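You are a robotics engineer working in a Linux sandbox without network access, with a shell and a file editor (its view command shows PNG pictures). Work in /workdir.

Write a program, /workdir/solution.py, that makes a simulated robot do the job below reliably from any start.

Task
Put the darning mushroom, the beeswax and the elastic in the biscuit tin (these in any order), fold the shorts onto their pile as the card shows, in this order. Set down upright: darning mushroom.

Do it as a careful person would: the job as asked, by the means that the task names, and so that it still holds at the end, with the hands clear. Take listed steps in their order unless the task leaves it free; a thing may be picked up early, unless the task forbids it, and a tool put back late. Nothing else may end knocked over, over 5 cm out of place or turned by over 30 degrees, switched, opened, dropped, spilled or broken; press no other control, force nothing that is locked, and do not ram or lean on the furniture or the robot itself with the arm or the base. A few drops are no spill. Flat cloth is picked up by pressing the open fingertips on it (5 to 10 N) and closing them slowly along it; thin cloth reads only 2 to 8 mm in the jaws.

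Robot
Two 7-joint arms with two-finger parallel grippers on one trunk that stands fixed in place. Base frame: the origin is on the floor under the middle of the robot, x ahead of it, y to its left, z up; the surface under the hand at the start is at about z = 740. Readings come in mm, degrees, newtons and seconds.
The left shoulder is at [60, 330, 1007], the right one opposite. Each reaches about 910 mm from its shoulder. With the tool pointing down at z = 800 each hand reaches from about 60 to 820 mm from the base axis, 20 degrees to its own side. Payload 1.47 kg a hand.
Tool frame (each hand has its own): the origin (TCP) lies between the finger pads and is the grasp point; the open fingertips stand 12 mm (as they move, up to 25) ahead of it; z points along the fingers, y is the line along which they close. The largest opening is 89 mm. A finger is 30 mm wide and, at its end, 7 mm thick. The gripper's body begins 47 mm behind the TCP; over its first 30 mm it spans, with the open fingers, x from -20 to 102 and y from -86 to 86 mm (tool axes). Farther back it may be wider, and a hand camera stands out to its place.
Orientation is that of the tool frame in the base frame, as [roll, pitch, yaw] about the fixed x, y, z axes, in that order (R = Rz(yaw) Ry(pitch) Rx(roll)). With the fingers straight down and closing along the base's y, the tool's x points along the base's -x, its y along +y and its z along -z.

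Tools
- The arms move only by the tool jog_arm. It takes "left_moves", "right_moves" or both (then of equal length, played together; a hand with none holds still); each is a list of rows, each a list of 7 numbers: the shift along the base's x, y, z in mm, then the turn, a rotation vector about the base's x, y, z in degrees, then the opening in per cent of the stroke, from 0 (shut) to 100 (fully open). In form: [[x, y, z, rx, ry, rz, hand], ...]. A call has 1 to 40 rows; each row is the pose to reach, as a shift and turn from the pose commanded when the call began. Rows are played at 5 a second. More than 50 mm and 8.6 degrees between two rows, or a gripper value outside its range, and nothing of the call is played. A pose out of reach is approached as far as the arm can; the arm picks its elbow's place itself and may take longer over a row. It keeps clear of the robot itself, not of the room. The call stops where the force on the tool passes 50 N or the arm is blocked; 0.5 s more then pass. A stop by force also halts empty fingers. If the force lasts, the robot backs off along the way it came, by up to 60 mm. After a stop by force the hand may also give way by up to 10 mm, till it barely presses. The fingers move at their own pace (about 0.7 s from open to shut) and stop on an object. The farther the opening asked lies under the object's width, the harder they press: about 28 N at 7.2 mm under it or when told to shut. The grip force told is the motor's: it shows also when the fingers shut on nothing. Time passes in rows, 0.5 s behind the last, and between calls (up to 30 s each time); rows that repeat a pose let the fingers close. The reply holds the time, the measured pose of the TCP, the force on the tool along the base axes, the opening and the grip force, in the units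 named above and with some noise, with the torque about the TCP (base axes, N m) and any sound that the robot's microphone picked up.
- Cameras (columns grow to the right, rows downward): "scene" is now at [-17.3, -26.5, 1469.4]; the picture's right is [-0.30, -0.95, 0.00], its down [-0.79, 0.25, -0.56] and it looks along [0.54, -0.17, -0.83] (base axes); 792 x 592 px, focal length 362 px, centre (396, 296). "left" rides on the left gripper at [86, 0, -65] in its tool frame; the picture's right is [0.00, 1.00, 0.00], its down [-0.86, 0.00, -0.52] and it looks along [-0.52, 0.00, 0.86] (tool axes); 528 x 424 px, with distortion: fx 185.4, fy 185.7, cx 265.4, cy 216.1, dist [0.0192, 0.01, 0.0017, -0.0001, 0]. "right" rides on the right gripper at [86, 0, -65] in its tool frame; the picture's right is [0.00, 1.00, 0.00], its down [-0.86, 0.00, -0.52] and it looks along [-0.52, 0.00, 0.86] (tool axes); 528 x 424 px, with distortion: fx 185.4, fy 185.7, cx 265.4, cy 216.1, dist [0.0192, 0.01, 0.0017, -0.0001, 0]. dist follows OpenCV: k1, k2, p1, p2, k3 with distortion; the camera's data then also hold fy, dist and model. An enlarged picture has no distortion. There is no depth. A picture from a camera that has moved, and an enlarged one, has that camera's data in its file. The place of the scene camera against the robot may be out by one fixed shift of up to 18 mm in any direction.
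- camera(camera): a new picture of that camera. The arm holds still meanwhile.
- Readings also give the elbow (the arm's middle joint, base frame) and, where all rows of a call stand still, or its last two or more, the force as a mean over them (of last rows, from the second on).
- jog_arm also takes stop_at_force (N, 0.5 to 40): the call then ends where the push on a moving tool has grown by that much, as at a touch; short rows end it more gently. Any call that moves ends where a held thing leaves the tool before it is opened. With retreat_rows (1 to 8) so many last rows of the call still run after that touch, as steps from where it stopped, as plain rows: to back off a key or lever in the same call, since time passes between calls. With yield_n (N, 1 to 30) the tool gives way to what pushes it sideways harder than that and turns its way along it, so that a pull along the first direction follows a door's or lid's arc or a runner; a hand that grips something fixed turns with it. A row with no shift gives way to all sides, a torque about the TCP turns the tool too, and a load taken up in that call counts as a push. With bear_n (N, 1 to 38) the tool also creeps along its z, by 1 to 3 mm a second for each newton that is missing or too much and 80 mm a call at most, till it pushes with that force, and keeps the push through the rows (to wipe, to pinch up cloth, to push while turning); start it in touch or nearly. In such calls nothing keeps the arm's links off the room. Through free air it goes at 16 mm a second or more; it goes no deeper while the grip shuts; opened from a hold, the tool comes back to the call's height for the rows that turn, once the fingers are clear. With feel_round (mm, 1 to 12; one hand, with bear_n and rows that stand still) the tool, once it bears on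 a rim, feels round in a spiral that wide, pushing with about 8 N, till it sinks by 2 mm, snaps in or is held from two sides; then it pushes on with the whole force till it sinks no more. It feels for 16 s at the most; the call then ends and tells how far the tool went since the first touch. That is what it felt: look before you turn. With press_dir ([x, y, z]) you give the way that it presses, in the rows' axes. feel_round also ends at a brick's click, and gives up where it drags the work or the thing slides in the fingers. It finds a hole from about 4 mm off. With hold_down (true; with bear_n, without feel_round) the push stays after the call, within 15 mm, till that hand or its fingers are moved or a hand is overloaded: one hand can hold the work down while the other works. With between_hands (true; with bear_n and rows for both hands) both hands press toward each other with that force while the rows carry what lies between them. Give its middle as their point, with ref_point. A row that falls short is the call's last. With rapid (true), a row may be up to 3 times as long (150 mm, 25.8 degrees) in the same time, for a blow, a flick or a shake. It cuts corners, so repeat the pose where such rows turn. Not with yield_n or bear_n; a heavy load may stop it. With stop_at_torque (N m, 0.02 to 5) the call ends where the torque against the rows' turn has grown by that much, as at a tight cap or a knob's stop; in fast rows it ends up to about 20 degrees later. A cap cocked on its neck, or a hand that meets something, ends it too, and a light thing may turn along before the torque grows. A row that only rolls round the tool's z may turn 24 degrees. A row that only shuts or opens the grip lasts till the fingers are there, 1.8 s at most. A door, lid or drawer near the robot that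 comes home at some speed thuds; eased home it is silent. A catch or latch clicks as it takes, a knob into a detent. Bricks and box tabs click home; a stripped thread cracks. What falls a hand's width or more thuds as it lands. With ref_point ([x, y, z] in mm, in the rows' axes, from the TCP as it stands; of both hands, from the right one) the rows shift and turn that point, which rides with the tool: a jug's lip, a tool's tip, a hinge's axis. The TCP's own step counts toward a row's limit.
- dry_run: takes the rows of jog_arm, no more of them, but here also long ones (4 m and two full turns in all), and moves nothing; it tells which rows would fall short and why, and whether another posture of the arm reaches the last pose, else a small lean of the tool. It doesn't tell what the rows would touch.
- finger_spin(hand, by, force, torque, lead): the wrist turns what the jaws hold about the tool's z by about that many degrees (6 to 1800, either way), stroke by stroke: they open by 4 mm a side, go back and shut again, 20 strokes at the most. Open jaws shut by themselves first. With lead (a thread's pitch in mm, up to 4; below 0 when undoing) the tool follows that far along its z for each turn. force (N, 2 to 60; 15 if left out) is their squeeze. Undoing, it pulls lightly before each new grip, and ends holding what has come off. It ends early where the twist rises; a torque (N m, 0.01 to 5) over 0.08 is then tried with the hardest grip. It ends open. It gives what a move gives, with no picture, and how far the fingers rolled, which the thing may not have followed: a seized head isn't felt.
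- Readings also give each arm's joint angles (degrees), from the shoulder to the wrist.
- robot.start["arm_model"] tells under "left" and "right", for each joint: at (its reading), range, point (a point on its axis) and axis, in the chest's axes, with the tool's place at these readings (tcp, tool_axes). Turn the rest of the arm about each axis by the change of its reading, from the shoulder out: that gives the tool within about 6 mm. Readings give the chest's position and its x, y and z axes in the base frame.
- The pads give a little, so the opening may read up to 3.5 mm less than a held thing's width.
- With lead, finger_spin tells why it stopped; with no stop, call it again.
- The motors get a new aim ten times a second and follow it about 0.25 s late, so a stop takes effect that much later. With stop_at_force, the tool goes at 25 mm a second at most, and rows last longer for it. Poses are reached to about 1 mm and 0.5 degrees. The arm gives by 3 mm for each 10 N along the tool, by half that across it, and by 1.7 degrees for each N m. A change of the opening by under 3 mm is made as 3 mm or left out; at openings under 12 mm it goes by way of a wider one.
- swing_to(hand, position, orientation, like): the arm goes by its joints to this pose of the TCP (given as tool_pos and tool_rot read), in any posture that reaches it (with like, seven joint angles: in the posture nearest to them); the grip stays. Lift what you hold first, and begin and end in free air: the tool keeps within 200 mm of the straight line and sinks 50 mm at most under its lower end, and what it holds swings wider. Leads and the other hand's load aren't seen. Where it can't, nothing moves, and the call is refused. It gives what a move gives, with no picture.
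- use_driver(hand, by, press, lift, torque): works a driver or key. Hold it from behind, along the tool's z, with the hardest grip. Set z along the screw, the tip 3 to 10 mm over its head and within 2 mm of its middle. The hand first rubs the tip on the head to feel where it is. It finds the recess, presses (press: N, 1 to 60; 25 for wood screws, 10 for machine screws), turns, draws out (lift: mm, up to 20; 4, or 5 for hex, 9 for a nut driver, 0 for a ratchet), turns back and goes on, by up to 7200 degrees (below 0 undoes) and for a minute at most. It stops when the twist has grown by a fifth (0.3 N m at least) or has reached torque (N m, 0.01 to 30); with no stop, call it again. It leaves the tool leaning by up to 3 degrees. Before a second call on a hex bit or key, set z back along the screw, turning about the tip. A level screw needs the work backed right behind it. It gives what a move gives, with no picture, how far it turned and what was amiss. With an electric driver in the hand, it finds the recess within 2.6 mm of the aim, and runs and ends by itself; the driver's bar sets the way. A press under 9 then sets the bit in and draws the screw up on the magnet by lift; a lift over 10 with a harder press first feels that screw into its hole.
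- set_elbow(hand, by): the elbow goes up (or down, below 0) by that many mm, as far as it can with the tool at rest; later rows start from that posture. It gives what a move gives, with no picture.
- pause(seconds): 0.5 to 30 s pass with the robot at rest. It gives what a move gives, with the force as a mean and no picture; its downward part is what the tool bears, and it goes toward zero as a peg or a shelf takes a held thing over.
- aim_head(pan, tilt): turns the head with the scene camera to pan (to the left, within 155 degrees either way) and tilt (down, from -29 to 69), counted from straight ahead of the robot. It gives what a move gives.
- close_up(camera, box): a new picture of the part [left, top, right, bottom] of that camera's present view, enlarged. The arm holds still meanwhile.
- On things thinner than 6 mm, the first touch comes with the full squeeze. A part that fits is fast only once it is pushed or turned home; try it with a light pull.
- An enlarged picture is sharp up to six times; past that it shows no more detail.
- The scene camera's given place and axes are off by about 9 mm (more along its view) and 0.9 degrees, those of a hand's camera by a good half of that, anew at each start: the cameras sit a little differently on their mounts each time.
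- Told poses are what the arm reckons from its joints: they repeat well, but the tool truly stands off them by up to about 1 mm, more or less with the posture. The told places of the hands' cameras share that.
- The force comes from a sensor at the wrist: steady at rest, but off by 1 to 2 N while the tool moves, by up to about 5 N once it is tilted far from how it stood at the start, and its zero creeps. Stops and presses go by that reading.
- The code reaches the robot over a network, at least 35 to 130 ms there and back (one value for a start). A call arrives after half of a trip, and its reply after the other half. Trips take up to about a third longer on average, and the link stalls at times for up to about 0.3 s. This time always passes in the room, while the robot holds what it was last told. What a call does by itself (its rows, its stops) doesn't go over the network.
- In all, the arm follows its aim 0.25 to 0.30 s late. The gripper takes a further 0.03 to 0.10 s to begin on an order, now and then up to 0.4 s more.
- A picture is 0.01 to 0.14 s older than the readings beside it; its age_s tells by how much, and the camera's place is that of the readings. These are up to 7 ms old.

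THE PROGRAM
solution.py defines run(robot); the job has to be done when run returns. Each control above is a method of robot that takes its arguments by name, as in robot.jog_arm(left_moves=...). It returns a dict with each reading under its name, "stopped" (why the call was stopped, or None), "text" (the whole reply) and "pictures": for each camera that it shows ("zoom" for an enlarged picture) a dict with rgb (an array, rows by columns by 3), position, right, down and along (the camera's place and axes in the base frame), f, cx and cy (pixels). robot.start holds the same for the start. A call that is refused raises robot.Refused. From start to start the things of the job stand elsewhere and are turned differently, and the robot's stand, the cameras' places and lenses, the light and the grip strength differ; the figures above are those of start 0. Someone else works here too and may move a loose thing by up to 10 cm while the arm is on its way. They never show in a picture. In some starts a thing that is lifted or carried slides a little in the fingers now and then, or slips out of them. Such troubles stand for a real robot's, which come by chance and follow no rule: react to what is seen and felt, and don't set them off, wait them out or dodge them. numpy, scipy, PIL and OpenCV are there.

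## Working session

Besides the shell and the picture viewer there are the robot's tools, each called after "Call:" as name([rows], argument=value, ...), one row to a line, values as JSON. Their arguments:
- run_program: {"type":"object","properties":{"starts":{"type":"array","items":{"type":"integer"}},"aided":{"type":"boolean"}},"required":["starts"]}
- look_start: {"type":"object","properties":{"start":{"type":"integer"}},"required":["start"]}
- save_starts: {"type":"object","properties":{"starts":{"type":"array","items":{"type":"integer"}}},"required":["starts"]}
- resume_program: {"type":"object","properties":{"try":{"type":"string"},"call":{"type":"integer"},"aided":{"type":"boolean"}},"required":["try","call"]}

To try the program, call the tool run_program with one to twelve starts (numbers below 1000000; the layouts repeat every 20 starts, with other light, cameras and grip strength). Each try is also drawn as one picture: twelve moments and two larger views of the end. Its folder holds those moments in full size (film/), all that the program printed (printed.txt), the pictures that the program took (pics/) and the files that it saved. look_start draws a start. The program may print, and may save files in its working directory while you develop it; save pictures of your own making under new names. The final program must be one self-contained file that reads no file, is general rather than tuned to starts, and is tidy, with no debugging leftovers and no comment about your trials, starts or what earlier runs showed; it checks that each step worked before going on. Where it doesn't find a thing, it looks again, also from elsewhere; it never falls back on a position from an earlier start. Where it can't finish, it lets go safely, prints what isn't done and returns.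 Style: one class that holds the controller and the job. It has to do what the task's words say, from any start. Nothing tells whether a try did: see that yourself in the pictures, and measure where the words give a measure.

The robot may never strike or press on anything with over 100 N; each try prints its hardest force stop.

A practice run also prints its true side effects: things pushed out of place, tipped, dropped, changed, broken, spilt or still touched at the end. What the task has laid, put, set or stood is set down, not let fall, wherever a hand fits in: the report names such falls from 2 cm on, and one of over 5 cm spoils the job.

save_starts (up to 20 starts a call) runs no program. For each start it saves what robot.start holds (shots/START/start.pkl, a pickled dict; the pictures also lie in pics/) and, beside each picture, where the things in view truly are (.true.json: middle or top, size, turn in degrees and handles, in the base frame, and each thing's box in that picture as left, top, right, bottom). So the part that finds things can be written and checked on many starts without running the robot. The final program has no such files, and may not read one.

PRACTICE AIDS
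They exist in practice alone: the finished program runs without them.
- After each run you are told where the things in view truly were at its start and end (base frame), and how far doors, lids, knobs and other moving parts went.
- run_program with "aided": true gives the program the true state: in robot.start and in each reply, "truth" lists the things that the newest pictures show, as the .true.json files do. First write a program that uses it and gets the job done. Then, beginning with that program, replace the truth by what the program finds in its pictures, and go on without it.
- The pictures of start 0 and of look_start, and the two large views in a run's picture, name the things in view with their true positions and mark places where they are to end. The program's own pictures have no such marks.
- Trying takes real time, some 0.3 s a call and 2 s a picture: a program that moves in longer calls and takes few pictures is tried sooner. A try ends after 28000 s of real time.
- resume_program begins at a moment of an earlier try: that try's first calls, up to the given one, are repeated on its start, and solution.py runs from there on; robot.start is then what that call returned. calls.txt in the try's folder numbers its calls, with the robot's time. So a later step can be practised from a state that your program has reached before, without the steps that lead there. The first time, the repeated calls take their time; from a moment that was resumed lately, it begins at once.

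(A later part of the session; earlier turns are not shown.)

```bash
cd /workdir && sed -n 640,1010p solution.py
```

```text
        for pose in way:
            if self.holds(width):
                self.go("left", pose, step=20)

    def place(self, name, width):
        """Take the held thing to the tin and set it down on its floor. It may slip out on the way."""
        for room in (10, 14, 18):
            goal = self.plan_place(name, width, room)
            self.carry(name, goal, width)
            if self.holds(width) and self.follow_tin():
                goal = self.plan_place(name, width, room)
                self.carry(name, goal, width)
            if self.holds(width) and not self.touch_down("left", goal[2] + 14):
                self.touch_down("left", goal[2] - 14, force=2.5, step=1.5)
            if not self.holds(width) or self.tcp("left")[2] < goal[2] + 15:
                break
        if self.holds(width):
            self.set_fingers({"left": width + 12}, rows=2)
        self.rise("left", self.HOVER)
        self.grip["left"] = 100

    def tin_past_hand(self, camera):
        """The misfit and frame of the tin, from the pieces of it that show past the hand."""
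        xy = self.places["tin"][:2]
        view = self.look(camera, xy, 230)
        heights = (self.TABLE + 1, self.TABLE + self.TIN_HEIGHT - 1)
        pieces = [outlines for outlines in self.patches(view, self.tin_colour(view), heights, 40, 1e5)
                  if np.linalg.norm(outlines[1] - xy, axis=1).max() < 240]
        return self.block([np.vstack(level) for level in zip(*pieces)], self.TIN) if pieces else (np.inf, None)

    def follow_tin(self):
        """Tell whether the tin has been moved. If so, take down its new place and those of the things in it."""
        tin = self.places["tin"]
        misfit, frame = self.tin_past_hand("left")
        if misfit > 0.13:
            misfit, frame = self.tin_past_hand("scene")
        if misfit > 0.13:
            return False
        frame[2] = tin[2] + (frame[2] - tin[2] + 90) % 180 - 90
        if np.linalg.norm(frame - tin) < 12:
            return False
        for name in self.THINGS:
            if name in self.places and self.in_tin(self.places[name]):
                inside = self.to_frame(tin, self.places[name][:2])
                self.places[name] = np.array([*self.to_base(frame, inside), self.places[name][2] + frame[2] - tin[2]])
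        self.places["tin"] = frame
        return True

    def stow(self, name, shorts):
        """Put a thing in the tin, and see that it stands there."""
        if name in self.in_view and self.in_tin(self.places[name]):
            return
        for _ in range(7):
            self.locate(name)
            if self.in_tin(self.places[name]):
                return
            width = self.pick(name, shorts)
            if width:
                self.place(name, width)
                self.places[name] = self.pose("left")[[0, 1, 3]]
        raise self.Failed(f"the {name} did not get into the tin")

    # ------------------------------------------------------------------ leg on leg

    def pinch(self, poses, width, force, least):
        """Press the open fingertips {hand: pose} on the cloth and close them slowly along it.

        Tells whether each hand then holds at least that thickness; if not, they let go again.
        """
        for hand in poses:
            self.grip[hand] = 100 * width / self.STROKE
        if not self.move({hand: [self.at_height(pose, pose[2] + above) for above in (70, 22)]
                          for hand, pose in poses.items()}):
            raise self.Failed("the hands did not get over the cloth")
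        if all(self.touch_down(hand, pose[2] - 15) for hand, pose in poses.items()):
            self.set_fingers(dict.fromkeys(poses, 0), rows=8, bear_n=force, press_dir=[0, 0, -1])
            self.set_fingers(dict.fromkeys(poses, 0))
            if all(self.opening(hand) >= least for hand in poses):
                return True
            self.set_fingers(dict.fromkeys(poses, width), rows=6)
        for hand in poses:
            self.rise(hand, self.TABLE + 110)
        return False

    def lies_as_seen(self, hand, outline):
        """Tell from a hand's camera that no cloth has come out over this outline."""
        outside = np.ones(self.MAP_SIZE[::-1], np.uint8)
        cv2.fillPoly(outside, [(outline - self.MAP_ORIGIN).astype(np.int32)], 0)
        away = cv2.distanceTransform(outside, cv2.DIST_L2, 5)
        red = self.redness(self.top_view(self.look(hand, self.centroid(outline), 300), self.TABLE + 8)) > 0.5
        return np.count_nonzero(red & (away > 12) & (away < 40) & self.disc(self.tcp(hand)[:2], 300)) < 1200

    def fit_outline(self, view, shape, guess, shift, turn):
        """The frame near guess that lays the right half of the spread shorts' shape on the cloth's edge."""
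        tangents = np.roll(shape, -5, axis=0) - np.roll(shape, 5, axis=0)
        normals = tangents[:, ::-1] * [1, -1] / np.linalg.norm(tangents, axis=1, keepdims=True)
        normals *= np.sign(cv2.contourArea(shape.astype(np.float32), True))
        points, normals = (values[shape[:, 1] < -30][::6] for values in (shape, normals))

        def score(frame, image, gap):
            inside, outside = (self.to_base(frame, points + side * gap * normals) - self.MAP_ORIGIN for side in (-1, 1))
            return np.mean(np.maximum(0, map_coordinates(image, inside.T[::-1], order=1)
                                      - map_coordinates(image, outside.T[::-1], order=1)))

        field = self.redness(self.top_view(view, self.TABLE + 5))
        coarse, fine = (cv2.GaussianBlur(field, (0, 0), sigma) for sigma in (3.5, 2))
        steps = np.arange(-shift, shift + 1, 5)
        best = max((guess + (dx, dy, angle) for dx in steps for dy in steps for angle in range(-turn, turn + 1, 2)),
                   key=lambda frame: score(frame, coarse, 6))
        fit = minimize(lambda frame: -score(frame, fine, 2.5), best, method="Nelder-Mead",
                       options={"initial_simplex": best + np.vstack([np.zeros(3), np.diag([3, 3, 1])]), "xatol": 0.1})
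        return fit.x if score(fit.x, field, 5) > 0.2 else guess

    @staticmethod
    def length(shape):
        """The shorts' length from the hems to the waistband's middle."""
        return shape[abs(shape[:, 1]) < 40, 0].max()

    def left_corners(self, shape):
        """For each hand, the place (u, v) on the shorts' left edge that it takes."""
        places = {"left": 30, "right": self.length(shape) - 22}
        return {hand: (u, abs(shape[abs(shape[:, 0] - u) < 4, 1]).max()) for hand, u in places.items()}

    def take_left_edge(self):
        """Pinch the spread shorts at both left corners. Gives their frame and shape."""
        for deeper in (0, 4, 8):
            outline = self.find_shorts()[1]
            frame, shape = self.garment_frame(outline)
            pinches = {}
            for hand, (u, v) in self.left_corners(shape).items():
                xy = self.to_base(frame, [u, v - self.FIRST_FOLD[hand]["inset"] - deeper])
                lean = self.lean_to_reach(hand, self.tip_pose(xy, self.TABLE + 73, frame[2]), frame[2], spare=45)
                pinches[hand] = self.tip_pose(xy, self.TABLE + 3, frame[2], lean)
                above = self.at_height(pinches[hand], self.TABLE + 170)
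                above[0] -= 40 * (hand == "right")
                self.swing(hand, above, elbow_out=hand == "left")
            if self.lies_as_seen("left", outline) and self.pinch(pinches, 45, force=7, least=1.2):
                return frame, shape
        raise self.Failed("the shorts' left corners could not be taken")

    def working_place(self, frame, length):
        """Where to draw the shorts, so that both arms reach over their right half; short of the tin."""
        waist = self.to_base(frame, [length, 0])
        waist += [np.clip(760 - waist[0], -85, -25), np.clip(-60 - waist[1], 30, 230)]
        goal = np.array([*(waist - length * self.heading(-14)), -14])
        if "tin" in self.places:
            corners = self.to_base(self.places["tin"], self.TIN / 2 * [[1, 1], [1, -1], [-1, 1], [-1, -1]])
            goal[:2] = self.to_base(goal, [0, min(0, self.to_frame(goal, corners)[:, 1].min() - 15)])
        return goal

    def fold_leg_on_leg(self):
        """Lift the left edge, draw the shorts along by it and lay it over. Gives their frame and spread shape."""
        frame, shape = self.take_left_edge()
        corners, length, yaw = self.left_corners(shape), self.length(shape), frame[2]

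        def held(hand, axis, angle, v, height):
            """The hand's pose with its fingertips at v and height, the left half turned by angle."""
            xy = self.to_base(axis, [corners[hand][0], v])
            sideways = np.interp(angle, [0, 90, 130, 180], self.FIRST_FOLD[hand]["lean"]) * self.heading(axis[2] + 90)
            for forward in range(0, 46, 3):
                pose = self.tip_pose(xy, self.TABLE + 4 + height, yaw, sideways + forward * self.heading(axis[2]))
                if self.reach_left(hand, pose) >= 25:
                    break
            return pose

        def rising(hand, axis, angle):
            radius = corners[hand][1] - 14
            return held(hand, axis, angle, *(self.heading(angle) * (radius, radius + self.FIRST_FOLD[hand]["rise"])))

        def falling(hand, axis, angle):
            arc = self.FIRST_FOLD[hand]
            v, height = self.heading(angle) * (corners[hand][1] - np.add(arc["slack"], (arc["hinge"], 0)))
            return held(hand, axis, angle, v - arc["hinge"], max(height, arc["end"]))

        goal = self.working_place(frame, length)
        start = np.array([*self.to_base(frame, [0, 15]), frame[2]])
        stages = ((15, 0.15), (30, 0.4), (45, 0.7), (58, 0.95), (72, 1), (90, 1))
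        self.move_cloth({hand: [rising(hand, start + part * (goal - start), angle) for angle, part in stages]
                         for hand in corners}, step=25)
        view = self.look("scene", self.to_base(goal, [length / 2, -110]), 280)
        frame = self.fit_outline(view, shape, goal + [0, -25, 6], 55, 12)
        self.move_cloth({hand: [rising(hand, frame, 86)] + [falling(hand, frame, angle) for angle in range(90, 181, 15)]
                         for hand in corners}, step=20)
        self.set_fingers(dict.fromkeys(corners, 30), rows=3)
        outward = np.append(45 * self.heading(frame[2] - 90), np.zeros(4))
        freed = {hand: self.pose(hand) + [0, 0, self.FIRST_FOLD[hand]["clear"], 0, 0, 0] for hand in corners}
        self.move({hand: [pose, pose + outward] for hand, pose in freed.items()}, step=20)
        for hand in ("right", "left"):
            self.rise(hand, self.TABLE + 110)
        self.go("left", self.pose("left") + [0, 150, 100, 0, 0, 0])
        self.rest("left")
        return frame, shape

    def move_cloth(self, ways, step):
        """Lead the hands that hold the shorts through {hand: poses}, and check that they still do."""
        arrived = self.move(ways, step)
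        if any(self.opening(hand) < 0.8 for hand in ways):
            raise self.Failed("the shorts slipped out of the fingers")
        if not arrived:
            raise self.Failed("the hands were stopped on their way with the shorts")

    # ------------------------------------------------------------------ hems in behind, onto the pile

    def pile_frame(self, outline):
        """The frame of folded shorts, at the waistband's corner on the long fold, and their outline in it."""
        corners = cv2.boxPoints(cv2.minAreaRect(outline))
        notch = min(corners, key=lambda corner: cv2.pointPolygonTest(outline, corner.tolist(), True))
        yaw = self.bearing(notch - corners.mean(axis=0)) + 45
        sides = [self.bearing(side) for side in corners - np.roll(corners, 1, axis=0)]
        frame = np.array([*corners.mean(axis=0), max(sides, key=lambda side: np.cos(np.radians(side - yaw)))])
        for _ in range(3):
            u, v = self.to_frame(frame, outline).T
            fold = (v > v.max() - 25) & (u > u.min() + 30) & (u < u.max() - 30)
            frame[2] += np.degrees(np.arctan(np.polyfit(u[fold], v[fold], 1)[0]))
        shape = self.to_frame(frame, outline)
        frame[:2] = self.to_base(frame, (shape.min(axis=0) + shape.max(axis=0) + self.FOLDED) / 2)
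        return frame, self.to_frame(frame, outline)

    def find_pile(self, shorts):
        """The pile's frame and shape. The halved shorts, with their middle at shorts, are passed over."""
        for index, xy in enumerate(np.array(self.SEARCH_RIGHT, float)):
            view = self.look_from_above("right", xy, 360, 400) if index else self.look("scene", xy, 450)
            for outline in self.cloth_outlines(view, self.PILE_TOP):
                middle = self.centroid(outline)
                if 30000 < cv2.contourArea(outline) < 70000 and np.linalg.norm(middle - shorts) > 220:
                    return self.pile_frame(self.cloth_from_above(middle, self.PILE_TOP, 220, 330, 90)[1])
        raise self.Failed("the pile is not to be seen")

    def halved_middle(self, frame, shape):
        return self.to_base(frame, self.centroid(shape[shape[:, 1] < 0]))

    def measure_halved(self, frame, shape):
        """The frame of the halved shorts at the place where they are to be taken, and their outline."""
        length, middle = self.length(shape), self.halved_middle(frame, shape)
        view, outline = self.cloth_from_above(middle, self.TABLE + 12, 270, 400, 110)
        frame = self.fit_outline(view, shape, frame + [*(self.centroid(outline) - middle), 0], 25, 6)
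        u, v = self.to_frame(frame, outline).T
        if abs(np.ptp(u) - length) > 45 or abs(np.ptp(v) - np.ptp(shape[:, 1]) / 2) > 45:
            raise self.Failed("the legs do not lie on each other")
        seam = np.median(v[(abs(u - 0.68 * length) < 0.2 * length) & (v > v.max() - 65)])
        waist = np.median(u[(u > u.max() - 25) & (abs(v + 65) < 35)])
        hem = np.median(u[(u < u.min() + 25) & (abs(v + 130) < 70)])
        place = np.array([waist, seam]) - (waist - hem) * np.array(self.SECOND_FOLD["pinch"])
        return np.array([*self.to_base(frame, place), frame[2]]), outline

    def take_middle(self, frame, shape, turn):
        """Pinch all layers of the halved shorts on the line of the second fold, with the hand turned so."""
        for wider in (0, 4, 8):
            place, outline = self.measure_halved(frame, shape)
            pinch = self.tip_pose(place[:2], self.TABLE + 8, place[2] + turn)
            self.swing("right", self.at_height(pinch, self.TABLE + 150))
            if (self.lies_as_seen("right", outline)
                    and self.pinch({"right": pinch}, self.SECOND_FOLD["gather"] + wider, force=8, least=5.5)):
                return pinch
        raise self.Failed("the halved shorts could not be taken")

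    def fold_onto_pile(self, frame, shape, pile):
        """Lift the halved shorts by the line of the second fold and lay them on the pile, hems underneath.

        The laying starts beyond the pile and to the right, so that the hanging legs are drawn out flat.
        """
        hang, (end_u, end_v, last) = self.SECOND_FOLD["hang"], self.SECOND_FOLD["end"]
        turn = self.wrist_yaw("right", self.to_base(pile, [0, -100]), pile[2] - 90) - pile[2]

        def held(u, aside, height, lean):
            """The hand's pose over the pile, leaning toward the waistband that much or as its reach demands."""
            xy = self.to_base(pile, [u, end_v - aside])
            for forward in range(int(lean), 50, 2):
                pose = self.tip_pose(xy, self.PILE_TOP + height, pile[2] + turn, forward * self.heading(pile[2]))
                if self.reach_left("right", pose) >= 15:
                    break
            return pose

        for over in range(60, -1, -5):
            lean = np.hypot(*held(over, 45, hang + 45, 0)[4:])
            if lean < 42:
                break
        aside, span = 20 + over * (0.2 + lean / 150), min(over - end_u, hang + 20)
        arc = [held(over - span * np.sin(np.radians(angle)), aside * (1 - angle / 90),
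                    max(hang * np.cos(np.radians(angle)), last), np.interp(angle, [0, 60], [0, 42]))
               for angle in range(0, 91, 10)]
        pinch = self.take_middle(frame, shape, turn)
        self.move_cloth({"right": [self.at_height(pinch, self.PILE_TOP + hang + 60)]}, step=20)
        self.move_cloth({"right": [held(over, aside, hang + 45, 0)]}, step=25)
        self.state = self.robot.pause(seconds=2)
        self.move_cloth({"right": arc + [held(end_u, 0, last, 42)]}, step=15)
        self.set_fingers({"right": 25}, rows=3)
        back = self.pose("right") - np.append(45 * self.tool_axes("right")[:, 2], np.zeros(3))
        self.go("right", back, self.at_height(back, back[2] + 60), step=20)
        self.rise("right", self.PILE_TOP + 130)

    def pat_down(self, pile):
        """Press the folded shorts lightly, at spots (u, v, the hand's turn) round their edges and in the middle."""
        self.grip["right"] = 45
        for index, (u, v, turn) in enumerate(self.PATS):
            xy = self.to_base(pile, [u, v])
            pose = self.tip_pose(xy, self.PILE_TOP + 50, self.wrist_yaw("right", xy, pile[2] + turn))
            pose = self.tip_pose(xy, self.PILE_TOP + 50, pose[3], self.lean_to_reach("right", pose))
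            if index == 0:
                self.swing("right", self.at_height(pose, pose[2] + 60))
            self.go("right", pose)
            self.touch_down("right", pose[2] - 55, force=6)
            self.rise("right", pose[2])

    def check_pile(self, pile, pile_shape):
        """See that the folded shorts keep within the pile's edges."""
        middle = self.to_base(pile, -self.FOLDED / 2)
        shape = self.to_frame(pile, self.cloth_from_above(middle, self.PILE_TOP + 15, 220, 370, 90)[1])
        beyond = max(*(shape.max(axis=0) - pile_shape.max(axis=0)), *(pile_shape.min(axis=0) - shape.min(axis=0)))
        if beyond > 15:
            raise self.Failed(f"they stick out over the pile by {beyond:.0f} mm")

    # ------------------------------------------------------------------ the job

    def let_go(self):
        """Set down what the hands hold, open them and take them out of the way."""
        holding = [hand for hand in self.SIDE if self.grip[hand] == 0]
        for hand in holding:
            if self.opening(hand) > 0.8:
                self.touch_down(hand, self.TABLE)
            self.set_fingers({hand: self.opening(hand) + 20}, rows=3)
        for hand in self.SIDE:
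            self.rest(hand)

    def attempt(self, task, step, *arguments):
        """Give the step's result. Where it fails in any way, let go and take down that the task isn't done."""
        try:
            return step(*arguments)
        except Exception as trouble:
            self.undone[task] = trouble
            self.clear_hands()
            return None

    def clear_hands(self):
        try:
            self.let_go()
        except (self.Failed, self.robot.Refused) as trouble:
            self.undone["clearing the hands"] = trouble

    def find_tin(self):
        """Bring the cameras into agreement and find the tin. Gives the shorts' outline."""
        shorts = self.calibrate()
        self.note(self.look("scene", self.centroid(shorts) + [-30, 400], 380))
        self.locate("tin")
        return shorts

    def fold_shorts(self):
        frame, shape = self.fold_leg_on_leg()
        self.rest("right")
        pile, pile_shape = self.find_pile(self.halved_middle(frame, shape))
        self.fold_onto_pile(frame, shape, pile)
        self.pat_down(pile)
        self.check_pile(pile, pile_shape)

    def run(self):
        shorts = self.attempt("filling the tin", self.find_tin)
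        if shorts is not None:
            for name in 2 * list(self.THINGS):
                self.undone.pop(f"putting the {name} in the tin", None)
                self.attempt(f"putting the {name} in the tin", self.stow, name, shorts)
        self.attempt("folding the shorts onto their pile", self.fold_shorts)
        self.clear_hands()
        for task, trouble in self.undone.items():
            print(f"Not done: {task} ({trouble}).")
        if not self.undone:
            print("Done: the things are in the tin and the shorts lie folded on their pile.")


def run(robot):
    Job(robot).run()
```

Call:
run_program(starts=[412,413,414,415,416,417,418,419,420,421,422,423])

```text
start 412: the program ran to its end; ended at 268 s after 151 calls; force stops 0; side effects: none; picture: runs/075_start412/film.png
truly, at the start (base frame, mm): darning mushroom middle [375.0, 107.0, 768.0], turned -42.0 degrees; biscuit tin top [545.0, 105.0, 744.0], turned -90.0 degrees; beeswax middle [301.0, -12.0, 750.0], turned -109.0 degrees; elastic middle [418.0, 204.0, 753.0], turned -129.0 degrees; red shorts middle [509.0, -280.0, 743.0], its own corners (two of the hem, then the upper outer ends) [[328.0, -40.0, 748.0], [328.0, -520.0, 748.0], [692.0, -428.0, 748.0], [691.0, -136.0, 752.0]], the middle of its top edge [692.0, -280.0, 742.0], 100% lying open; biscuit tin middle [545.0, 105.0, 757.0], turned -90.0 degrees; card middle [838.0, -157.0, 873.0], turned -97.0 degrees; folded red shorts middle [508.0, -667.0, 763.0], turned -92.0 degrees; folded red shorts middle [492.0, -675.0, 747.0], turned -94.0 degrees
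truly, at the end (base frame, mm): darning mushroom middle [522.0, 130.0, 772.0], turned -81.0 degrees; biscuit tin top [545.0, 105.0, 744.0], turned -90.0 degrees; beeswax middle [521.0, 75.0, 754.0], turned 0.0 degrees; elastic middle [586.0, 90.0, 756.0], turned 179.0 degrees; red shorts middle [500.0, -650.0, 780.0], its own corners (two of the hem, then the upper outer ends) [[545.0, -762.0, 772.0], [558.0, -772.0, 781.0], [613.0, -697.0, 773.0], [605.0, -697.0, 787.0]], the middle of its top edge [617.0, -553.0, 780.0], 31% lying open; folded red shorts middle [508.0, -667.0, 763.0], turned -92.0 degrees; folded red shorts middle [492.0, -675.0, 747.0], turned -94.0 degrees
Done: the things are in the tin and the shorts lie folded on their pile.

start 413: the program ran to its end; ended at 263 s after 157 calls; force stops 0; side effects: none; picture: runs/075_start413/film.png
truly, at the start (base frame, mm): darning mushroom middle [368.0, 395.0, 768.0], turned 82.0 degrees; biscuit tin top [595.0, 255.0, 744.0], turned -90.0 degrees; beeswax middle [451.0, 305.0, 750.0], turned 122.0 degrees; elastic middle [339.0, 233.0, 753.0], turned 135.0 degrees; red shorts middle [559.0, -130.0, 743.0], its own corners (two of the hem, then the upper outer ends) [[378.0, 110.0, 748.0], [378.0, -370.0, 748.0], [742.0, -278.0, 748.0], [741.0, 14.0, 752.0]], the middle of its top edge [742.0, -130.0, 742.0], 100% lying open; biscuit tin middle [595.0, 255.0, 757.0], turned -90.0 degrees
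truly, at the end (base frame, mm): darning mushroom middle [598.0, 238.0, 772.0], turned 105.0 degrees; biscuit tin top [595.0, 255.0, 744.0], turned -90.0 degrees; beeswax middle [624.0, 289.0, 754.0], turned 89.0 degrees; elastic middle [553.0, 266.0, 756.0], turned -96.0 degrees; red shorts middle [607.0, -509.0, 780.0], its own corners (two of the hem, then the upper outer ends) [[594.0, -632.0, 772.0], [617.0, -643.0, 776.0], [692.0, -596.0, 773.0], [685.0, -593.0, 796.0]], the middle of its top edge [753.0, -472.0, 784.0], 32% lying open; folded red shorts middle [606.0, -533.0, 763.0], turned -114.0 degrees; folded red shorts middle [599.0, -520.0, 747.0], turned -117.0 degrees; biscuit tin middle [595.0, 255.0, 757.0], turned -90.0 degrees
Done: the things are in the tin and the shorts lie folded on their pile.

start 414: the program ran to its end; ended at 284 s after 151 calls; force stops 0; side effects: none; picture: runs/075_start414/film.png
truly, at the start (base frame, mm): darning mushroom middle [576.0, 313.0, 768.0], turned -131.0 degrees; biscuit tin top [645.0, 155.0, 744.0], turned -90.0 degrees; beeswax middle [502.0, 151.0, 750.0], turned -29.0 degrees; elastic middle [437.0, 67.0, 753.0], turned 105.0 degrees; red shorts middle [609.0, -230.0, 743.0], its own corners (two of the hem, then the upper outer ends) [[428.0, 10.0, 748.0], [428.0, -470.0, 748.0], [792.0, -378.0, 748.0], [791.0, -86.0, 752.0]], the middle of its top edge [792.0, -230.0, 742.0], 100% lying open
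truly, at the end (base frame, mm): darning mushroom middle [655.0, 130.0, 772.0], turned -20.0 degrees; biscuit tin top [645.0, 155.0, 744.0], turned -90.0 degrees; beeswax middle [678.0, 186.0, 754.0], turned -90.0 degrees; elastic middle [606.0, 167.0, 756.0], turned -110.0 degrees; red shorts middle [540.0, -619.0, 781.0], its own corners (two of the hem, then the upper outer ends) [[569.0, -736.0, 772.0], [598.0, -738.0, 776.0], [652.0, -670.0, 773.0], [644.0, -669.0, 793.0]], the middle of its top edge [662.0, -531.0, 784.0], 32% lying open; folded red shorts middle [548.0, -638.0, 763.0], turned -92.0 degrees; folded red shorts middle [532.0, -646.0, 747.0], turned -95.0 degrees
Done: the things are in the tin and the shorts lie folded on their pile.

start 415: the program ran to its end; ended at 272 s after 151 calls; force stops 0; side effects: none; picture: runs/075_start415/film.png
truly, at the start (base frame, mm): darning mushroom middle [434.0, 315.0, 768.0], turned 157.0 degrees; biscuit tin top [645.0, 255.0, 744.0], turned -90.0 degrees; beeswax middle [482.0, 150.0, 750.0], turned 31.0 degrees; elastic middle [411.0, 188.0, 753.0], turned 30.0 degrees; red shorts middle [609.0, -130.0, 743.0], its own corners (two of the hem, then the upper outer ends) [[428.0, 110.0, 748.0], [428.0, -370.0, 748.0], [792.0, -278.0, 748.0], [791.0, 14.0, 752.0]], the middle of its top edge [792.0, -130.0, 742.0], 100% lying open; biscuit tin middle [645.0, 255.0, 757.0], turned -90.0 degrees
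truly, at the end (base frame, mm): darning mushroom middle [630.0, 277.0, 772.0], turned -92.0 degrees; biscuit tin top [645.0, 255.0, 744.0], turned -90.0 degrees; beeswax middle [613.0, 223.0, 754.0], turned 90.0 degrees; elastic middle [683.0, 241.0, 756.0], turned 162.0 degrees; red shorts middle [556.0, -522.0, 782.0], its own corners (two of the hem, then the upper outer ends) [[621.0, -581.0, 772.0], [659.0, -604.0, 775.0], [678.0, -515.0, 774.0], [665.0, -509.0, 801.0]], the middle of its top edge [619.0, -384.0, 782.0], 30% lying open; folded red shorts middle [567.0, -531.0, 763.0], turned -68.0 degrees; folded red shorts middle [551.0, -536.0, 747.0], turned -71.0 degrees
Done: the things are in the tin and the shorts lie folded on their pile.

start 416: the program ran to its end; ended at 274 s after 152 calls; force stops 0; side effects: none; picture: runs/075_start416/film.png
truly, at the start (base frame, mm): darning mushroom middle [483.0, 184.0, 768.0], turned 49.0 degrees; biscuit tin top [645.0, 155.0, 744.0], turned -90.0 degrees; beeswax middle [524.0, 303.0, 750.0], turned -92.0 degrees; elastic middle [397.0, 1.0, 753.0], turned -173.0 degrees; red shorts middle [609.0, -230.0, 743.0], its own corners (two of the hem, then the upper outer ends) [[428.0, 10.0, 748.0], [428.0, -470.0, 748.0], [792.0, -378.0, 748.0], [791.0, -86.0, 752.0]], the middle of its top edge [792.0, -230.0, 742.0], 100% lying open; biscuit tin middle [645.0, 155.0, 757.0], turned -90.0 degrees
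truly, at the end (base frame, mm): darning mushroom middle [650.0, 132.0, 772.0], turned 178.0 degrees; biscuit tin top [645.0, 155.0, 744.0], turned -90.0 degrees; beeswax middle [679.0, 186.0, 754.0], turned -89.0 degrees; elastic middle [603.0, 167.0, 756.0], turned 2.0 degrees; red shorts middle [628.0, -620.0, 782.0], its own corners (two of the hem, then the upper outer ends) [[666.0, -670.0, 772.0], [724.0, -717.0, 774.0], [750.0, -625.0, 774.0], [739.0, -619.0, 798.0]], the middle of its top edge [703.0, -487.0, 781.0], 30% lying open; folded red shorts middle [640.0, -630.0, 763.0], turned -72.0 degrees; folded red shorts middle [624.0, -636.0, 747.0], turned -74.0 degrees
Done: the things are in the tin and the shorts lie folded on their pile.

start 417: the program ran to its end; ended at 290 s after 154 calls; force stops 0; side effects: none; picture: runs/075_start417/film.png
truly, at the start (base frame, mm): darning mushroom middle [492.0, 324.0, 768.0], turned 0.0 degrees; biscuit tin top [545.0, 155.0, 744.0], turned -90.0 degrees; beeswax middle [368.0, 285.0, 750.0], turned 178.0 degrees; elastic middle [356.0, 171.0, 753.0], turned 140.0 degrees; red shorts middle [509.0, -230.0, 743.0], its own corners (two of the hem, then the upper outer ends) [[328.0, 10.0, 748.0], [328.0, -470.0, 748.0], [692.0, -378.0, 748.0], [691.0, -86.0, 752.0]], the middle of its top edge [692.0, -230.0, 742.0], 100% lying open; biscuit tin middle [545.0, 155.0, 757.0], turned -90.0 degrees; card middle [800.0, -105.0, 873.0], turned -89.0 degrees; folded yellow t-shirt middle [459.0, 995.0, 771.0], turned -89.0 degrees; folded yellow t-shirt middle [451.0, 987.0, 750.0], turned -91.0 degrees
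truly, at the end (base frame, mm): darning mushroom middle [537.0, 177.0, 772.0], turned 112.0 degrees; biscuit tin top [545.0, 155.0, 744.0], turned -90.0 degrees; beeswax middle [515.0, 121.0, 754.0], turned 90.0 degrees; elastic middle [586.0, 142.0, 756.0], turned -81.0 degrees; red shorts middle [475.0, -634.0, 780.0], its own corners (two of the hem, then the upper outer ends) [[572.0, -712.0, 772.0], [587.0, -709.0, 778.0], [595.0, -615.0, 773.0], [592.0, -623.0, 785.0]], the middle of its top edge [530.0, -493.0, 784.0], 32% lying open; folded red shorts middle [491.0, -645.0, 763.0], turned -61.0 degrees; folded red shorts middle [471.0, -646.0, 747.0], turned -63.0 degrees
Done: the things are in the tin and the shorts lie folded on their pile.

start 418: the program ran to its end; ended at 319 s after 180 calls; force stops 0; side effects: none; picture: runs/075_start418/film.png
truly, at the start (base frame, mm): darning mushroom middle [530.0, 160.0, 768.0], turned 20.0 degrees; biscuit tin top [695.0, 105.0, 744.0], turned -90.0 degrees; beeswax middle [531.0, 12.0, 750.0], turned 127.0 degrees; elastic middle [450.0, 3.0, 753.0], turned -93.0 degrees; red shorts middle [659.0, -280.0, 743.0], its own corners (two of the hem, then the upper outer ends) [[478.0, -40.0, 748.0], [478.0, -520.0, 748.0], [842.0, -428.0, 748.0], [841.0, -135.0, 752.0]], the middle of its top edge [842.0, -280.0, 742.0], 100% lying open; folded red shorts middle [581.0, -676.0, 763.0], turned -80.0 degrees; folded red shorts middle [570.0, -686.0, 747.0], turned -82.0 degrees
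truly, at the end (base frame, mm): darning mushroom middle [707.0, 81.0, 772.0], turned -29.0 degrees; biscuit tin top [695.0, 105.0, 744.0], turned -90.0 degrees; beeswax middle [726.0, 138.0, 754.0], turned 90.0 degrees; elastic middle [656.0, 116.0, 756.0], turned 54.0 degrees; red shorts middle [571.0, -663.0, 781.0], its own corners (two of the hem, then the upper outer ends) [[624.0, -748.0, 772.0], [653.0, -772.0, 778.0], [691.0, -688.0, 774.0], [683.0, -678.0, 795.0]], the middle of its top edge [665.0, -545.0, 779.0], 31% lying open; folded red shorts middle [581.0, -676.0, 763.0], turned -80.0 degrees; folded red shorts middle [570.0, -686.0, 747.0], turned -82.0 degrees
Done: the things are in the tin and the shorts lie folded on their pile.

start 419: the program ran to its end; ended at 293 s after 157 calls; force stops 0; side effects: none; picture: runs/075_start419/film.png
truly, at the start (base frame, mm): darning mushroom middle [497.0, 266.0, 768.0], turned -176.0 degrees; biscuit tin top [645.0, 255.0, 744.0], turned -90.0 degrees; beeswax middle [542.0, 137.0, 750.0], turned -46.0 degrees; elastic middle [414.0, 146.0, 753.0], turned 134.0 degrees; red shorts middle [609.0, -130.0, 743.0], its own corners (two of the hem, then the upper outer ends) [[428.0, 110.0, 748.0], [428.0, -370.0, 748.0], [792.0, -278.0, 748.0], [791.0, 14.0, 752.0]], the middle of its top edge [792.0, -130.0, 742.0], 100% lying open; biscuit tin middle [645.0, 255.0, 757.0], turned -90.0 degrees
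truly, at the end (base frame, mm): darning mushroom middle [637.0, 279.0, 772.0], turned -109.0 degrees; biscuit tin top [645.0, 255.0, 744.0], turned -90.0 degrees; beeswax middle [615.0, 224.0, 754.0], turned -90.0 degrees; elastic middle [687.0, 242.0, 756.0], turned -118.0 degrees; red shorts middle [600.0, -524.0, 781.0], its own corners (two of the hem, then the upper outer ends) [[688.0, -610.0, 772.0], [703.0, -607.0, 776.0], [722.0, -518.0, 774.0], [713.0, -521.0, 796.0]], the middle of its top edge [670.0, -392.0, 785.0], 32% lying open; folded red shorts middle [614.0, -535.0, 763.0], turned -65.0 degrees; folded red shorts middle [596.0, -538.0, 747.0], turned -68.0 degrees
Done: the things are in the tin and the shorts lie folded on their pile.

start 420: the program ran to its end; ended at 256 s after 151 calls; force stops 0; side effects: none; picture: runs/075_start420/film.png
truly, at the start (base frame, mm): darning mushroom middle [369.0, 120.0, 768.0], turned 37.0 degrees; biscuit tin top [595.0, 55.0, 744.0], turned -90.0 degrees; beeswax middle [430.0, -31.0, 750.0], turned 159.0 degrees; elastic middle [362.0, 13.0, 753.0], turned 163.0 degrees; red shorts middle [559.0, -330.0, 743.0], its own corners (two of the hem, then the upper outer ends) [[378.0, -90.0, 748.0], [378.0, -570.0, 748.0], [742.0, -478.0, 748.0], [741.0, -186.0, 752.0]], the middle of its top edge [742.0, -330.0, 742.0], 100% lying open; biscuit tin middle [595.0, 55.0, 757.0], turned -90.0 degrees; card middle [868.0, -289.0, 873.0], turned -90.0 degrees
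truly, at the end (base frame, mm): darning mushroom middle [604.0, 30.0, 772.0], turned 91.0 degrees; biscuit tin top [595.0, 55.0, 744.0], turned -90.0 degrees; beeswax middle [629.0, 86.0, 754.0], turned -90.0 degrees; elastic middle [555.0, 66.0, 756.0], turned 139.0 degrees; red shorts middle [601.0, -713.0, 783.0], its own corners (two of the hem, then the upper outer ends) [[629.0, -799.0, 772.0], [647.0, -841.0, 772.0], [705.0, -775.0, 774.0], [698.0, -758.0, 802.0]], the middle of its top edge [725.0, -629.0, 778.0], 30% lying open; folded red shorts middle [607.0, -729.0, 763.0], turned -99.0 degrees; folded red shorts middle [593.0, -729.0, 747.0], turned -101.0 degrees
Done: the things are in the tin and the shorts lie folded on their pile.

start 421: the program ran to its end; ended at 283 s after 163 calls; force stops 0; side effects: none; picture: runs/075_start421/film.png
truly, at the start (base frame, mm): darning mushroom middle [408.0, 166.0, 768.0], turned 1.0 degrees; biscuit tin top [529.0, 319.0, 744.0], turned 142.0 degrees; beeswax middle [580.0, 140.0, 750.0], turned 11.0 degrees; elastic middle [369.0, 298.0, 753.0], turned -14.0 degrees; red shorts middle [559.0, -130.0, 743.0], its own corners (two of the hem, then the upper outer ends) [[378.0, 110.0, 748.0], [378.0, -370.0, 748.0], [742.0, -278.0, 748.0], [741.0, 14.0, 752.0]], the middle of its top edge [742.0, -130.0, 742.0], 100% lying open; biscuit tin middle [529.0, 319.0, 757.0], turned 142.0 degrees
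truly, at the end (base frame, mm): darning mushroom middle [567.0, 326.0, 772.0], turned 11.0 degrees; biscuit tin top [529.0, 319.0, 744.0], turned 142.0 degrees; beeswax middle [521.0, 365.0, 754.0], turned 142.0 degrees; elastic middle [495.0, 295.0, 756.0], turned -26.0 degrees; red shorts middle [591.0, -519.0, 781.0], its own corners (two of the hem, then the upper outer ends) [[643.0, -625.0, 772.0], [664.0, -631.0, 780.0], [709.0, -556.0, 774.0], [696.0, -552.0, 798.0]], the middle of its top edge [701.0, -414.0, 783.0], 32% lying open; biscuit tin middle [529.0, 319.0, 757.0], turned 142.0 degrees; folded red shorts middle [602.0, -535.0, 763.0], turned -85.0 degrees; folded red shorts middle [589.0, -548.0, 747.0], turned -88.0 degrees
Done: the things are in the tin and the shorts lie folded on their pile.

start 422: the program ran to its end; ended at 295 s after 167 calls; force stops 0; side effects: none; picture: runs/075_start422/film.png
truly, at the start (base frame, mm): darning mushroom middle [488.0, 239.0, 768.0], turned 158.0 degrees; biscuit tin top [695.0, 105.0, 744.0], turned -90.0 degrees; beeswax middle [434.0, -74.0, 750.0], turned -160.0 degrees; elastic middle [474.0, 158.0, 753.0], turned 10.0 degrees; red shorts middle [659.0, -280.0, 743.0], its own corners (two of the hem, then the upper outer ends) [[478.0, -40.0, 748.0], [478.0, -520.0, 748.0], [842.0, -428.0, 748.0], [841.0, -136.0, 752.0]], the middle of its top edge [842.0, -280.0, 742.0], 100% lying open; biscuit tin middle [695.0, 105.0, 757.0], turned -90.0 degrees
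truly, at the end (base frame, mm): darning mushroom middle [670.0, 131.0, 772.0], turned -79.0 degrees; biscuit tin top [695.0, 105.0, 744.0], turned -90.0 degrees; beeswax middle [663.0, 72.0, 754.0], turned -90.0 degrees; elastic middle [733.0, 95.0, 756.0], turned 147.0 degrees; red shorts middle [720.0, -690.0, 783.0], its own corners (two of the hem, then the upper outer ends) [[726.0, -746.0, 772.0], [754.0, -763.0, 772.0], [820.0, -765.0, 774.0], [811.0, -764.0, 799.0]], the middle of its top edge [858.0, -637.0, 788.0], 28% lying open
Done: the things are in the tin and the shorts lie folded on their pile.

start 423: the program ran to its end; ended at 288 s after 162 calls; force stops 0; side effects: none; picture: runs/075_start423/film.png
truly, at the start (base frame, mm): darning mushroom middle [308.0, 150.0, 768.0], turned 117.0 degrees; biscuit tin top [476.0, 252.0, 744.0], turned -118.0 degrees; beeswax middle [521.0, 90.0, 750.0], turned -172.0 degrees; elastic middle [309.0, 258.0, 753.0], turned 146.0 degrees; red shorts middle [509.0, -180.0, 743.0], its own corners (two of the hem, then the upper outer ends) [[328.0, 60.0, 748.0], [328.0, -420.0, 748.0], [692.0, -328.0, 748.0], [691.0, -36.0, 752.0]], the middle of its top edge [692.0, -180.0, 742.0], 100% lying open; card middle [845.0, -212.0, 873.0], turned -88.0 degrees; biscuit tin middle [476.0, 252.0, 757.0], turned -118.0 degrees; folded red shorts middle [521.0, -597.0, 763.0], turned -98.0 degrees
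truly, at the end (base frame, mm): darning mushroom middle [464.0, 289.0, 772.0], turned -124.0 degrees; biscuit tin top [476.0, 252.0, 744.0], turned -118.0 degrees; beeswax middle [436.0, 241.0, 754.0], turned -118.0 degrees; elastic middle [504.0, 222.0, 756.0], turned -141.0 degrees; red shorts middle [517.0, -577.0, 780.0], its own corners (two of the hem, then the upper outer ends) [[559.0, -693.0, 772.0], [578.0, -701.0, 776.0], [615.0, -633.0, 775.0], [611.0, -633.0, 789.0]], the middle of its top edge [638.0, -497.0, 782.0], 31% lying open; folded red shorts middle [521.0, -597.0, 763.0], turned -98.0 degrees; folded red shorts middle [507.0, -598.0, 747.0], turned -100.0 degrees; biscuit tin middle [476.0, 252.0, 757.0], turned -118.0 degrees
Done: the things are in the tin and the shorts lie folded on their pile.
```

```bash
cd /workdir && cat dev/judge.py && python3 dev/judge.py 075
```

```text
exec(open('/workdir/dev/tab.py').read().split("if __name__")[0])
ims=[]
for r in sys.argv[1].split(','):
  for d in sorted(glob.glob(f'/workdir/runs/{r}_*')):
    n=int(d.split('start')[1]); tp=truepile(n); c=j.to_base(tp,[-105,-111]); name=os.path.basename(d)
    def get(i,z):
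        v=pic(name,i); v['camera']='right'; j.balance(v,c,200); return v,j.cloth_near(v,c,z)
    v,o=get(-1,783)
    for i in range(-2,-9,-1):
        v0,o0=get(i,768)
        if o0 is not None and 30000<cv2.contourArea(o0)<52000 and np.linalg.norm(j.centroid(o0)-c)<50: break
    f,ps=j.pile_frame(o0); sh=j.to_frame(f,o)
    print(n,'out near,right',S(ps.min(0)-sh.min(0)),'far,left',S(sh.max(0)-ps.max(0)),'size',S(np.ptp(sh,axis=0)),'pile',S(np.ptp(ps,axis=0)))
    top=j.top_view(v,783); red=j.redness(top)>.5; top=top*(0.8/np.median(top[red][:,0])); top=np.where(red[...,None],top[...,:1]**2*1.5*np.array([1,.62,.62],'f4'),top*.6)
    im=show(j,top,c,(160,160),182/160,[],[o0[::4]]); cv2.putText(im,name,(5,20),0,.6,(255,0,0),2); ims.append(im)
grid(ims,4)
412 out near,right [0,-6] far,left [-3,3] size [217,228] pile [220,231]
413 out near,right [4,-4] far,left [1,9] size [223,233] pile [218,228]
414 out near,right [9,-5] far,left [0,1] size [233,232] pile [224,236]
415 out near,right [-1,-2] far,left [-2,-2] size [200,210] pile [203,214]
416 out near,right [6,-2] far,left [-3,-4] size [214,218] pile [212,224]
417 out near,right [3,-2] far,left [0,3] size [220,230] pile [217,229]
418 out near,right [1,-3] far,left [-1,-4] size [209,212] pile [208,219]
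419 out near,right [4,0] far,left [3,2] size [218,226] pile [212,223]
420 out near,right [2,-7] far,left [-5,-2] size [213,218] pile [217,227]
421 out near,right [5,-4] far,left [1,2] size [220,222] pile [214,223]
422 out near,right [3,-5] far,left [5,0] size [226,219] pile [218,224]
423 out near,right [-1,-4] far,left [-4,6] size [208,224] pile [212,222]
```

View /workdir/view/o.png

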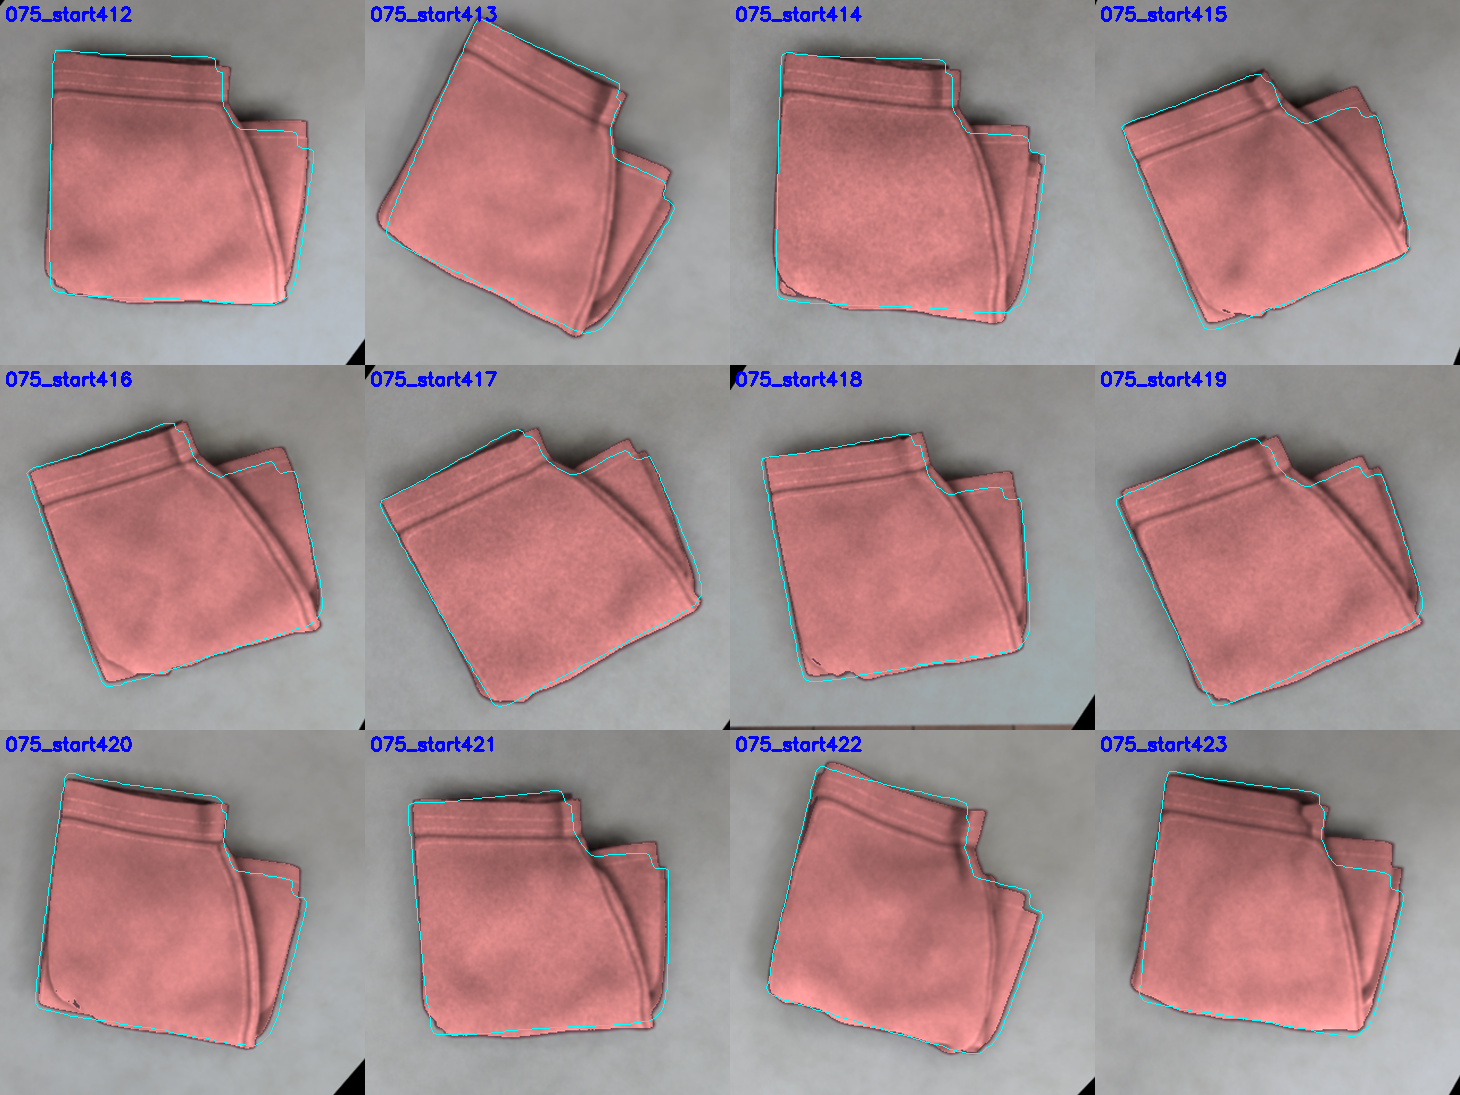

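View /workdir/runs/075_start422/film.png

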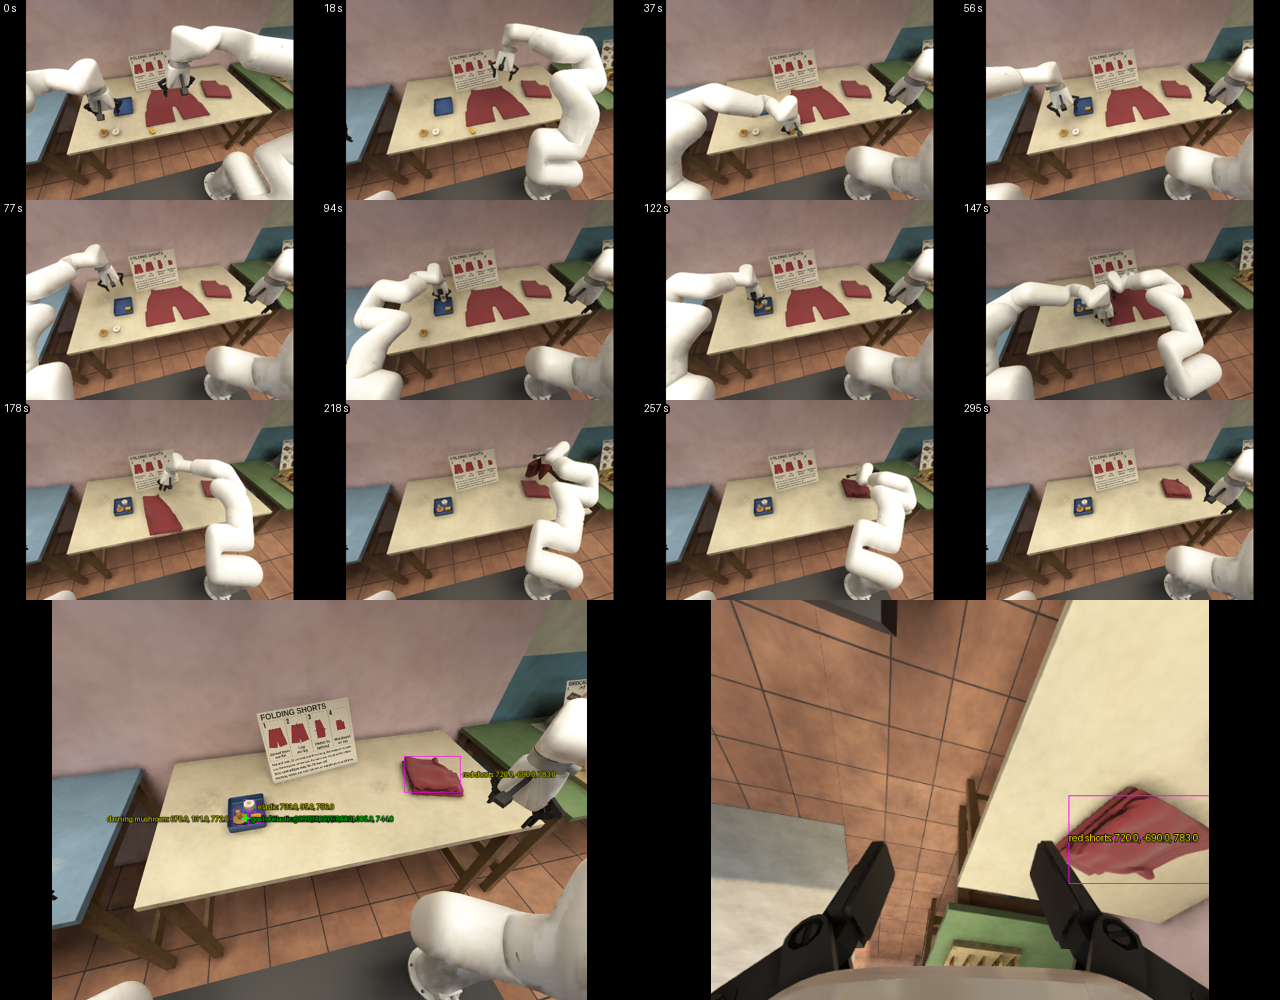

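```bash
cd /workdir && ls view | head -80; ls dev; ls runs/075_start422 runs/075_start422/film runs/075_start422/pics | head -120
```

```text
a.png
all.png
m.png
o.png
s0.png
s1.png
s2.png
s3.png
s4.png
devjob.py
f1.py
final_073.py
hang.py
hs.py
judge.py
lean.py
lib.py
mk.sh
mk2.sh
mm.py
mont.py
off.py
old_50.py
old_55.py
old_55s.py
ortho.py
ov.py
pick.py
r_all.py
r_f1.py
r_f2.py
r_l1.py
r_l2.py
r_p2.py
r_p3.py
r_pat.py
r_sv.py
r_v.py
slots
src_v1
src_v2
src_v3
t1.py
t2.py
t3.py
t_c.py
t_cal.py
t_el.py
t_tin.py
t_tin2.py
tab.py
v12.sh
vf.py
runs/075_start422:
calls.txt
film
film.png
pics
printed.txt
solution.py

runs/075_start422/film:
00_0s.png
01_18s.png
02_37s.png
03_56s.png
04_77s.png
05_94s.png
06_122s.png
07_147s.png
08_178s.png
09_218s.png
10_257s.png
11_295s.png

runs/075_start422/pics:
000_left.json
000_left.png
000_right.json
000_right.png
000_scene.json
000_scene.png
004_zoom.json
004_zoom.png
005_zoom.json
005_zoom.png
007_zoom.json
007_zoom.png
010_zoom.json
010_zoom.png
014_zoom.json
014_zoom.png
016_zoom.json
016_zoom.png
019_zoom.json
019_zoom.png
021_zoom.json
021_zoom.png
024_zoom.json
024_zoom.png
026_zoom.json
026_zoom.png
034_zoom.json
034_zoom.png
042_zoom.json
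042_zoom.png
045_zoom.json
045_zoom.png
047_zoom.json
047_zoom.png
060_zoom.json
060_zoom.png
062_zoom.json
062_zoom.png
064_zoom.json
064_zoom.png
066_zoom.json
066_zoom.png
075_zoom.json
075_zoom.png
084_zoom.json
084_zoom.png
086_zoom.json
086_zoom.png
088_zoom.json
088_zoom.png
096_zoom.json
096_zoom.png
104_zoom.json
104_zoom.png
108_zoom.json
108_zoom.png
109_zoom.json
109_zoom.png
112_zoom.json
112_zoom.png
121_zoom.json
121_zoom.png
133_zoom.json
133_zoom.png
136_zoom.json
136_zoom.png
139_zoom.json
139_zoom.png
141_zoom.json
141_zoom.png
199_zoom.json
199_zoom.png
```

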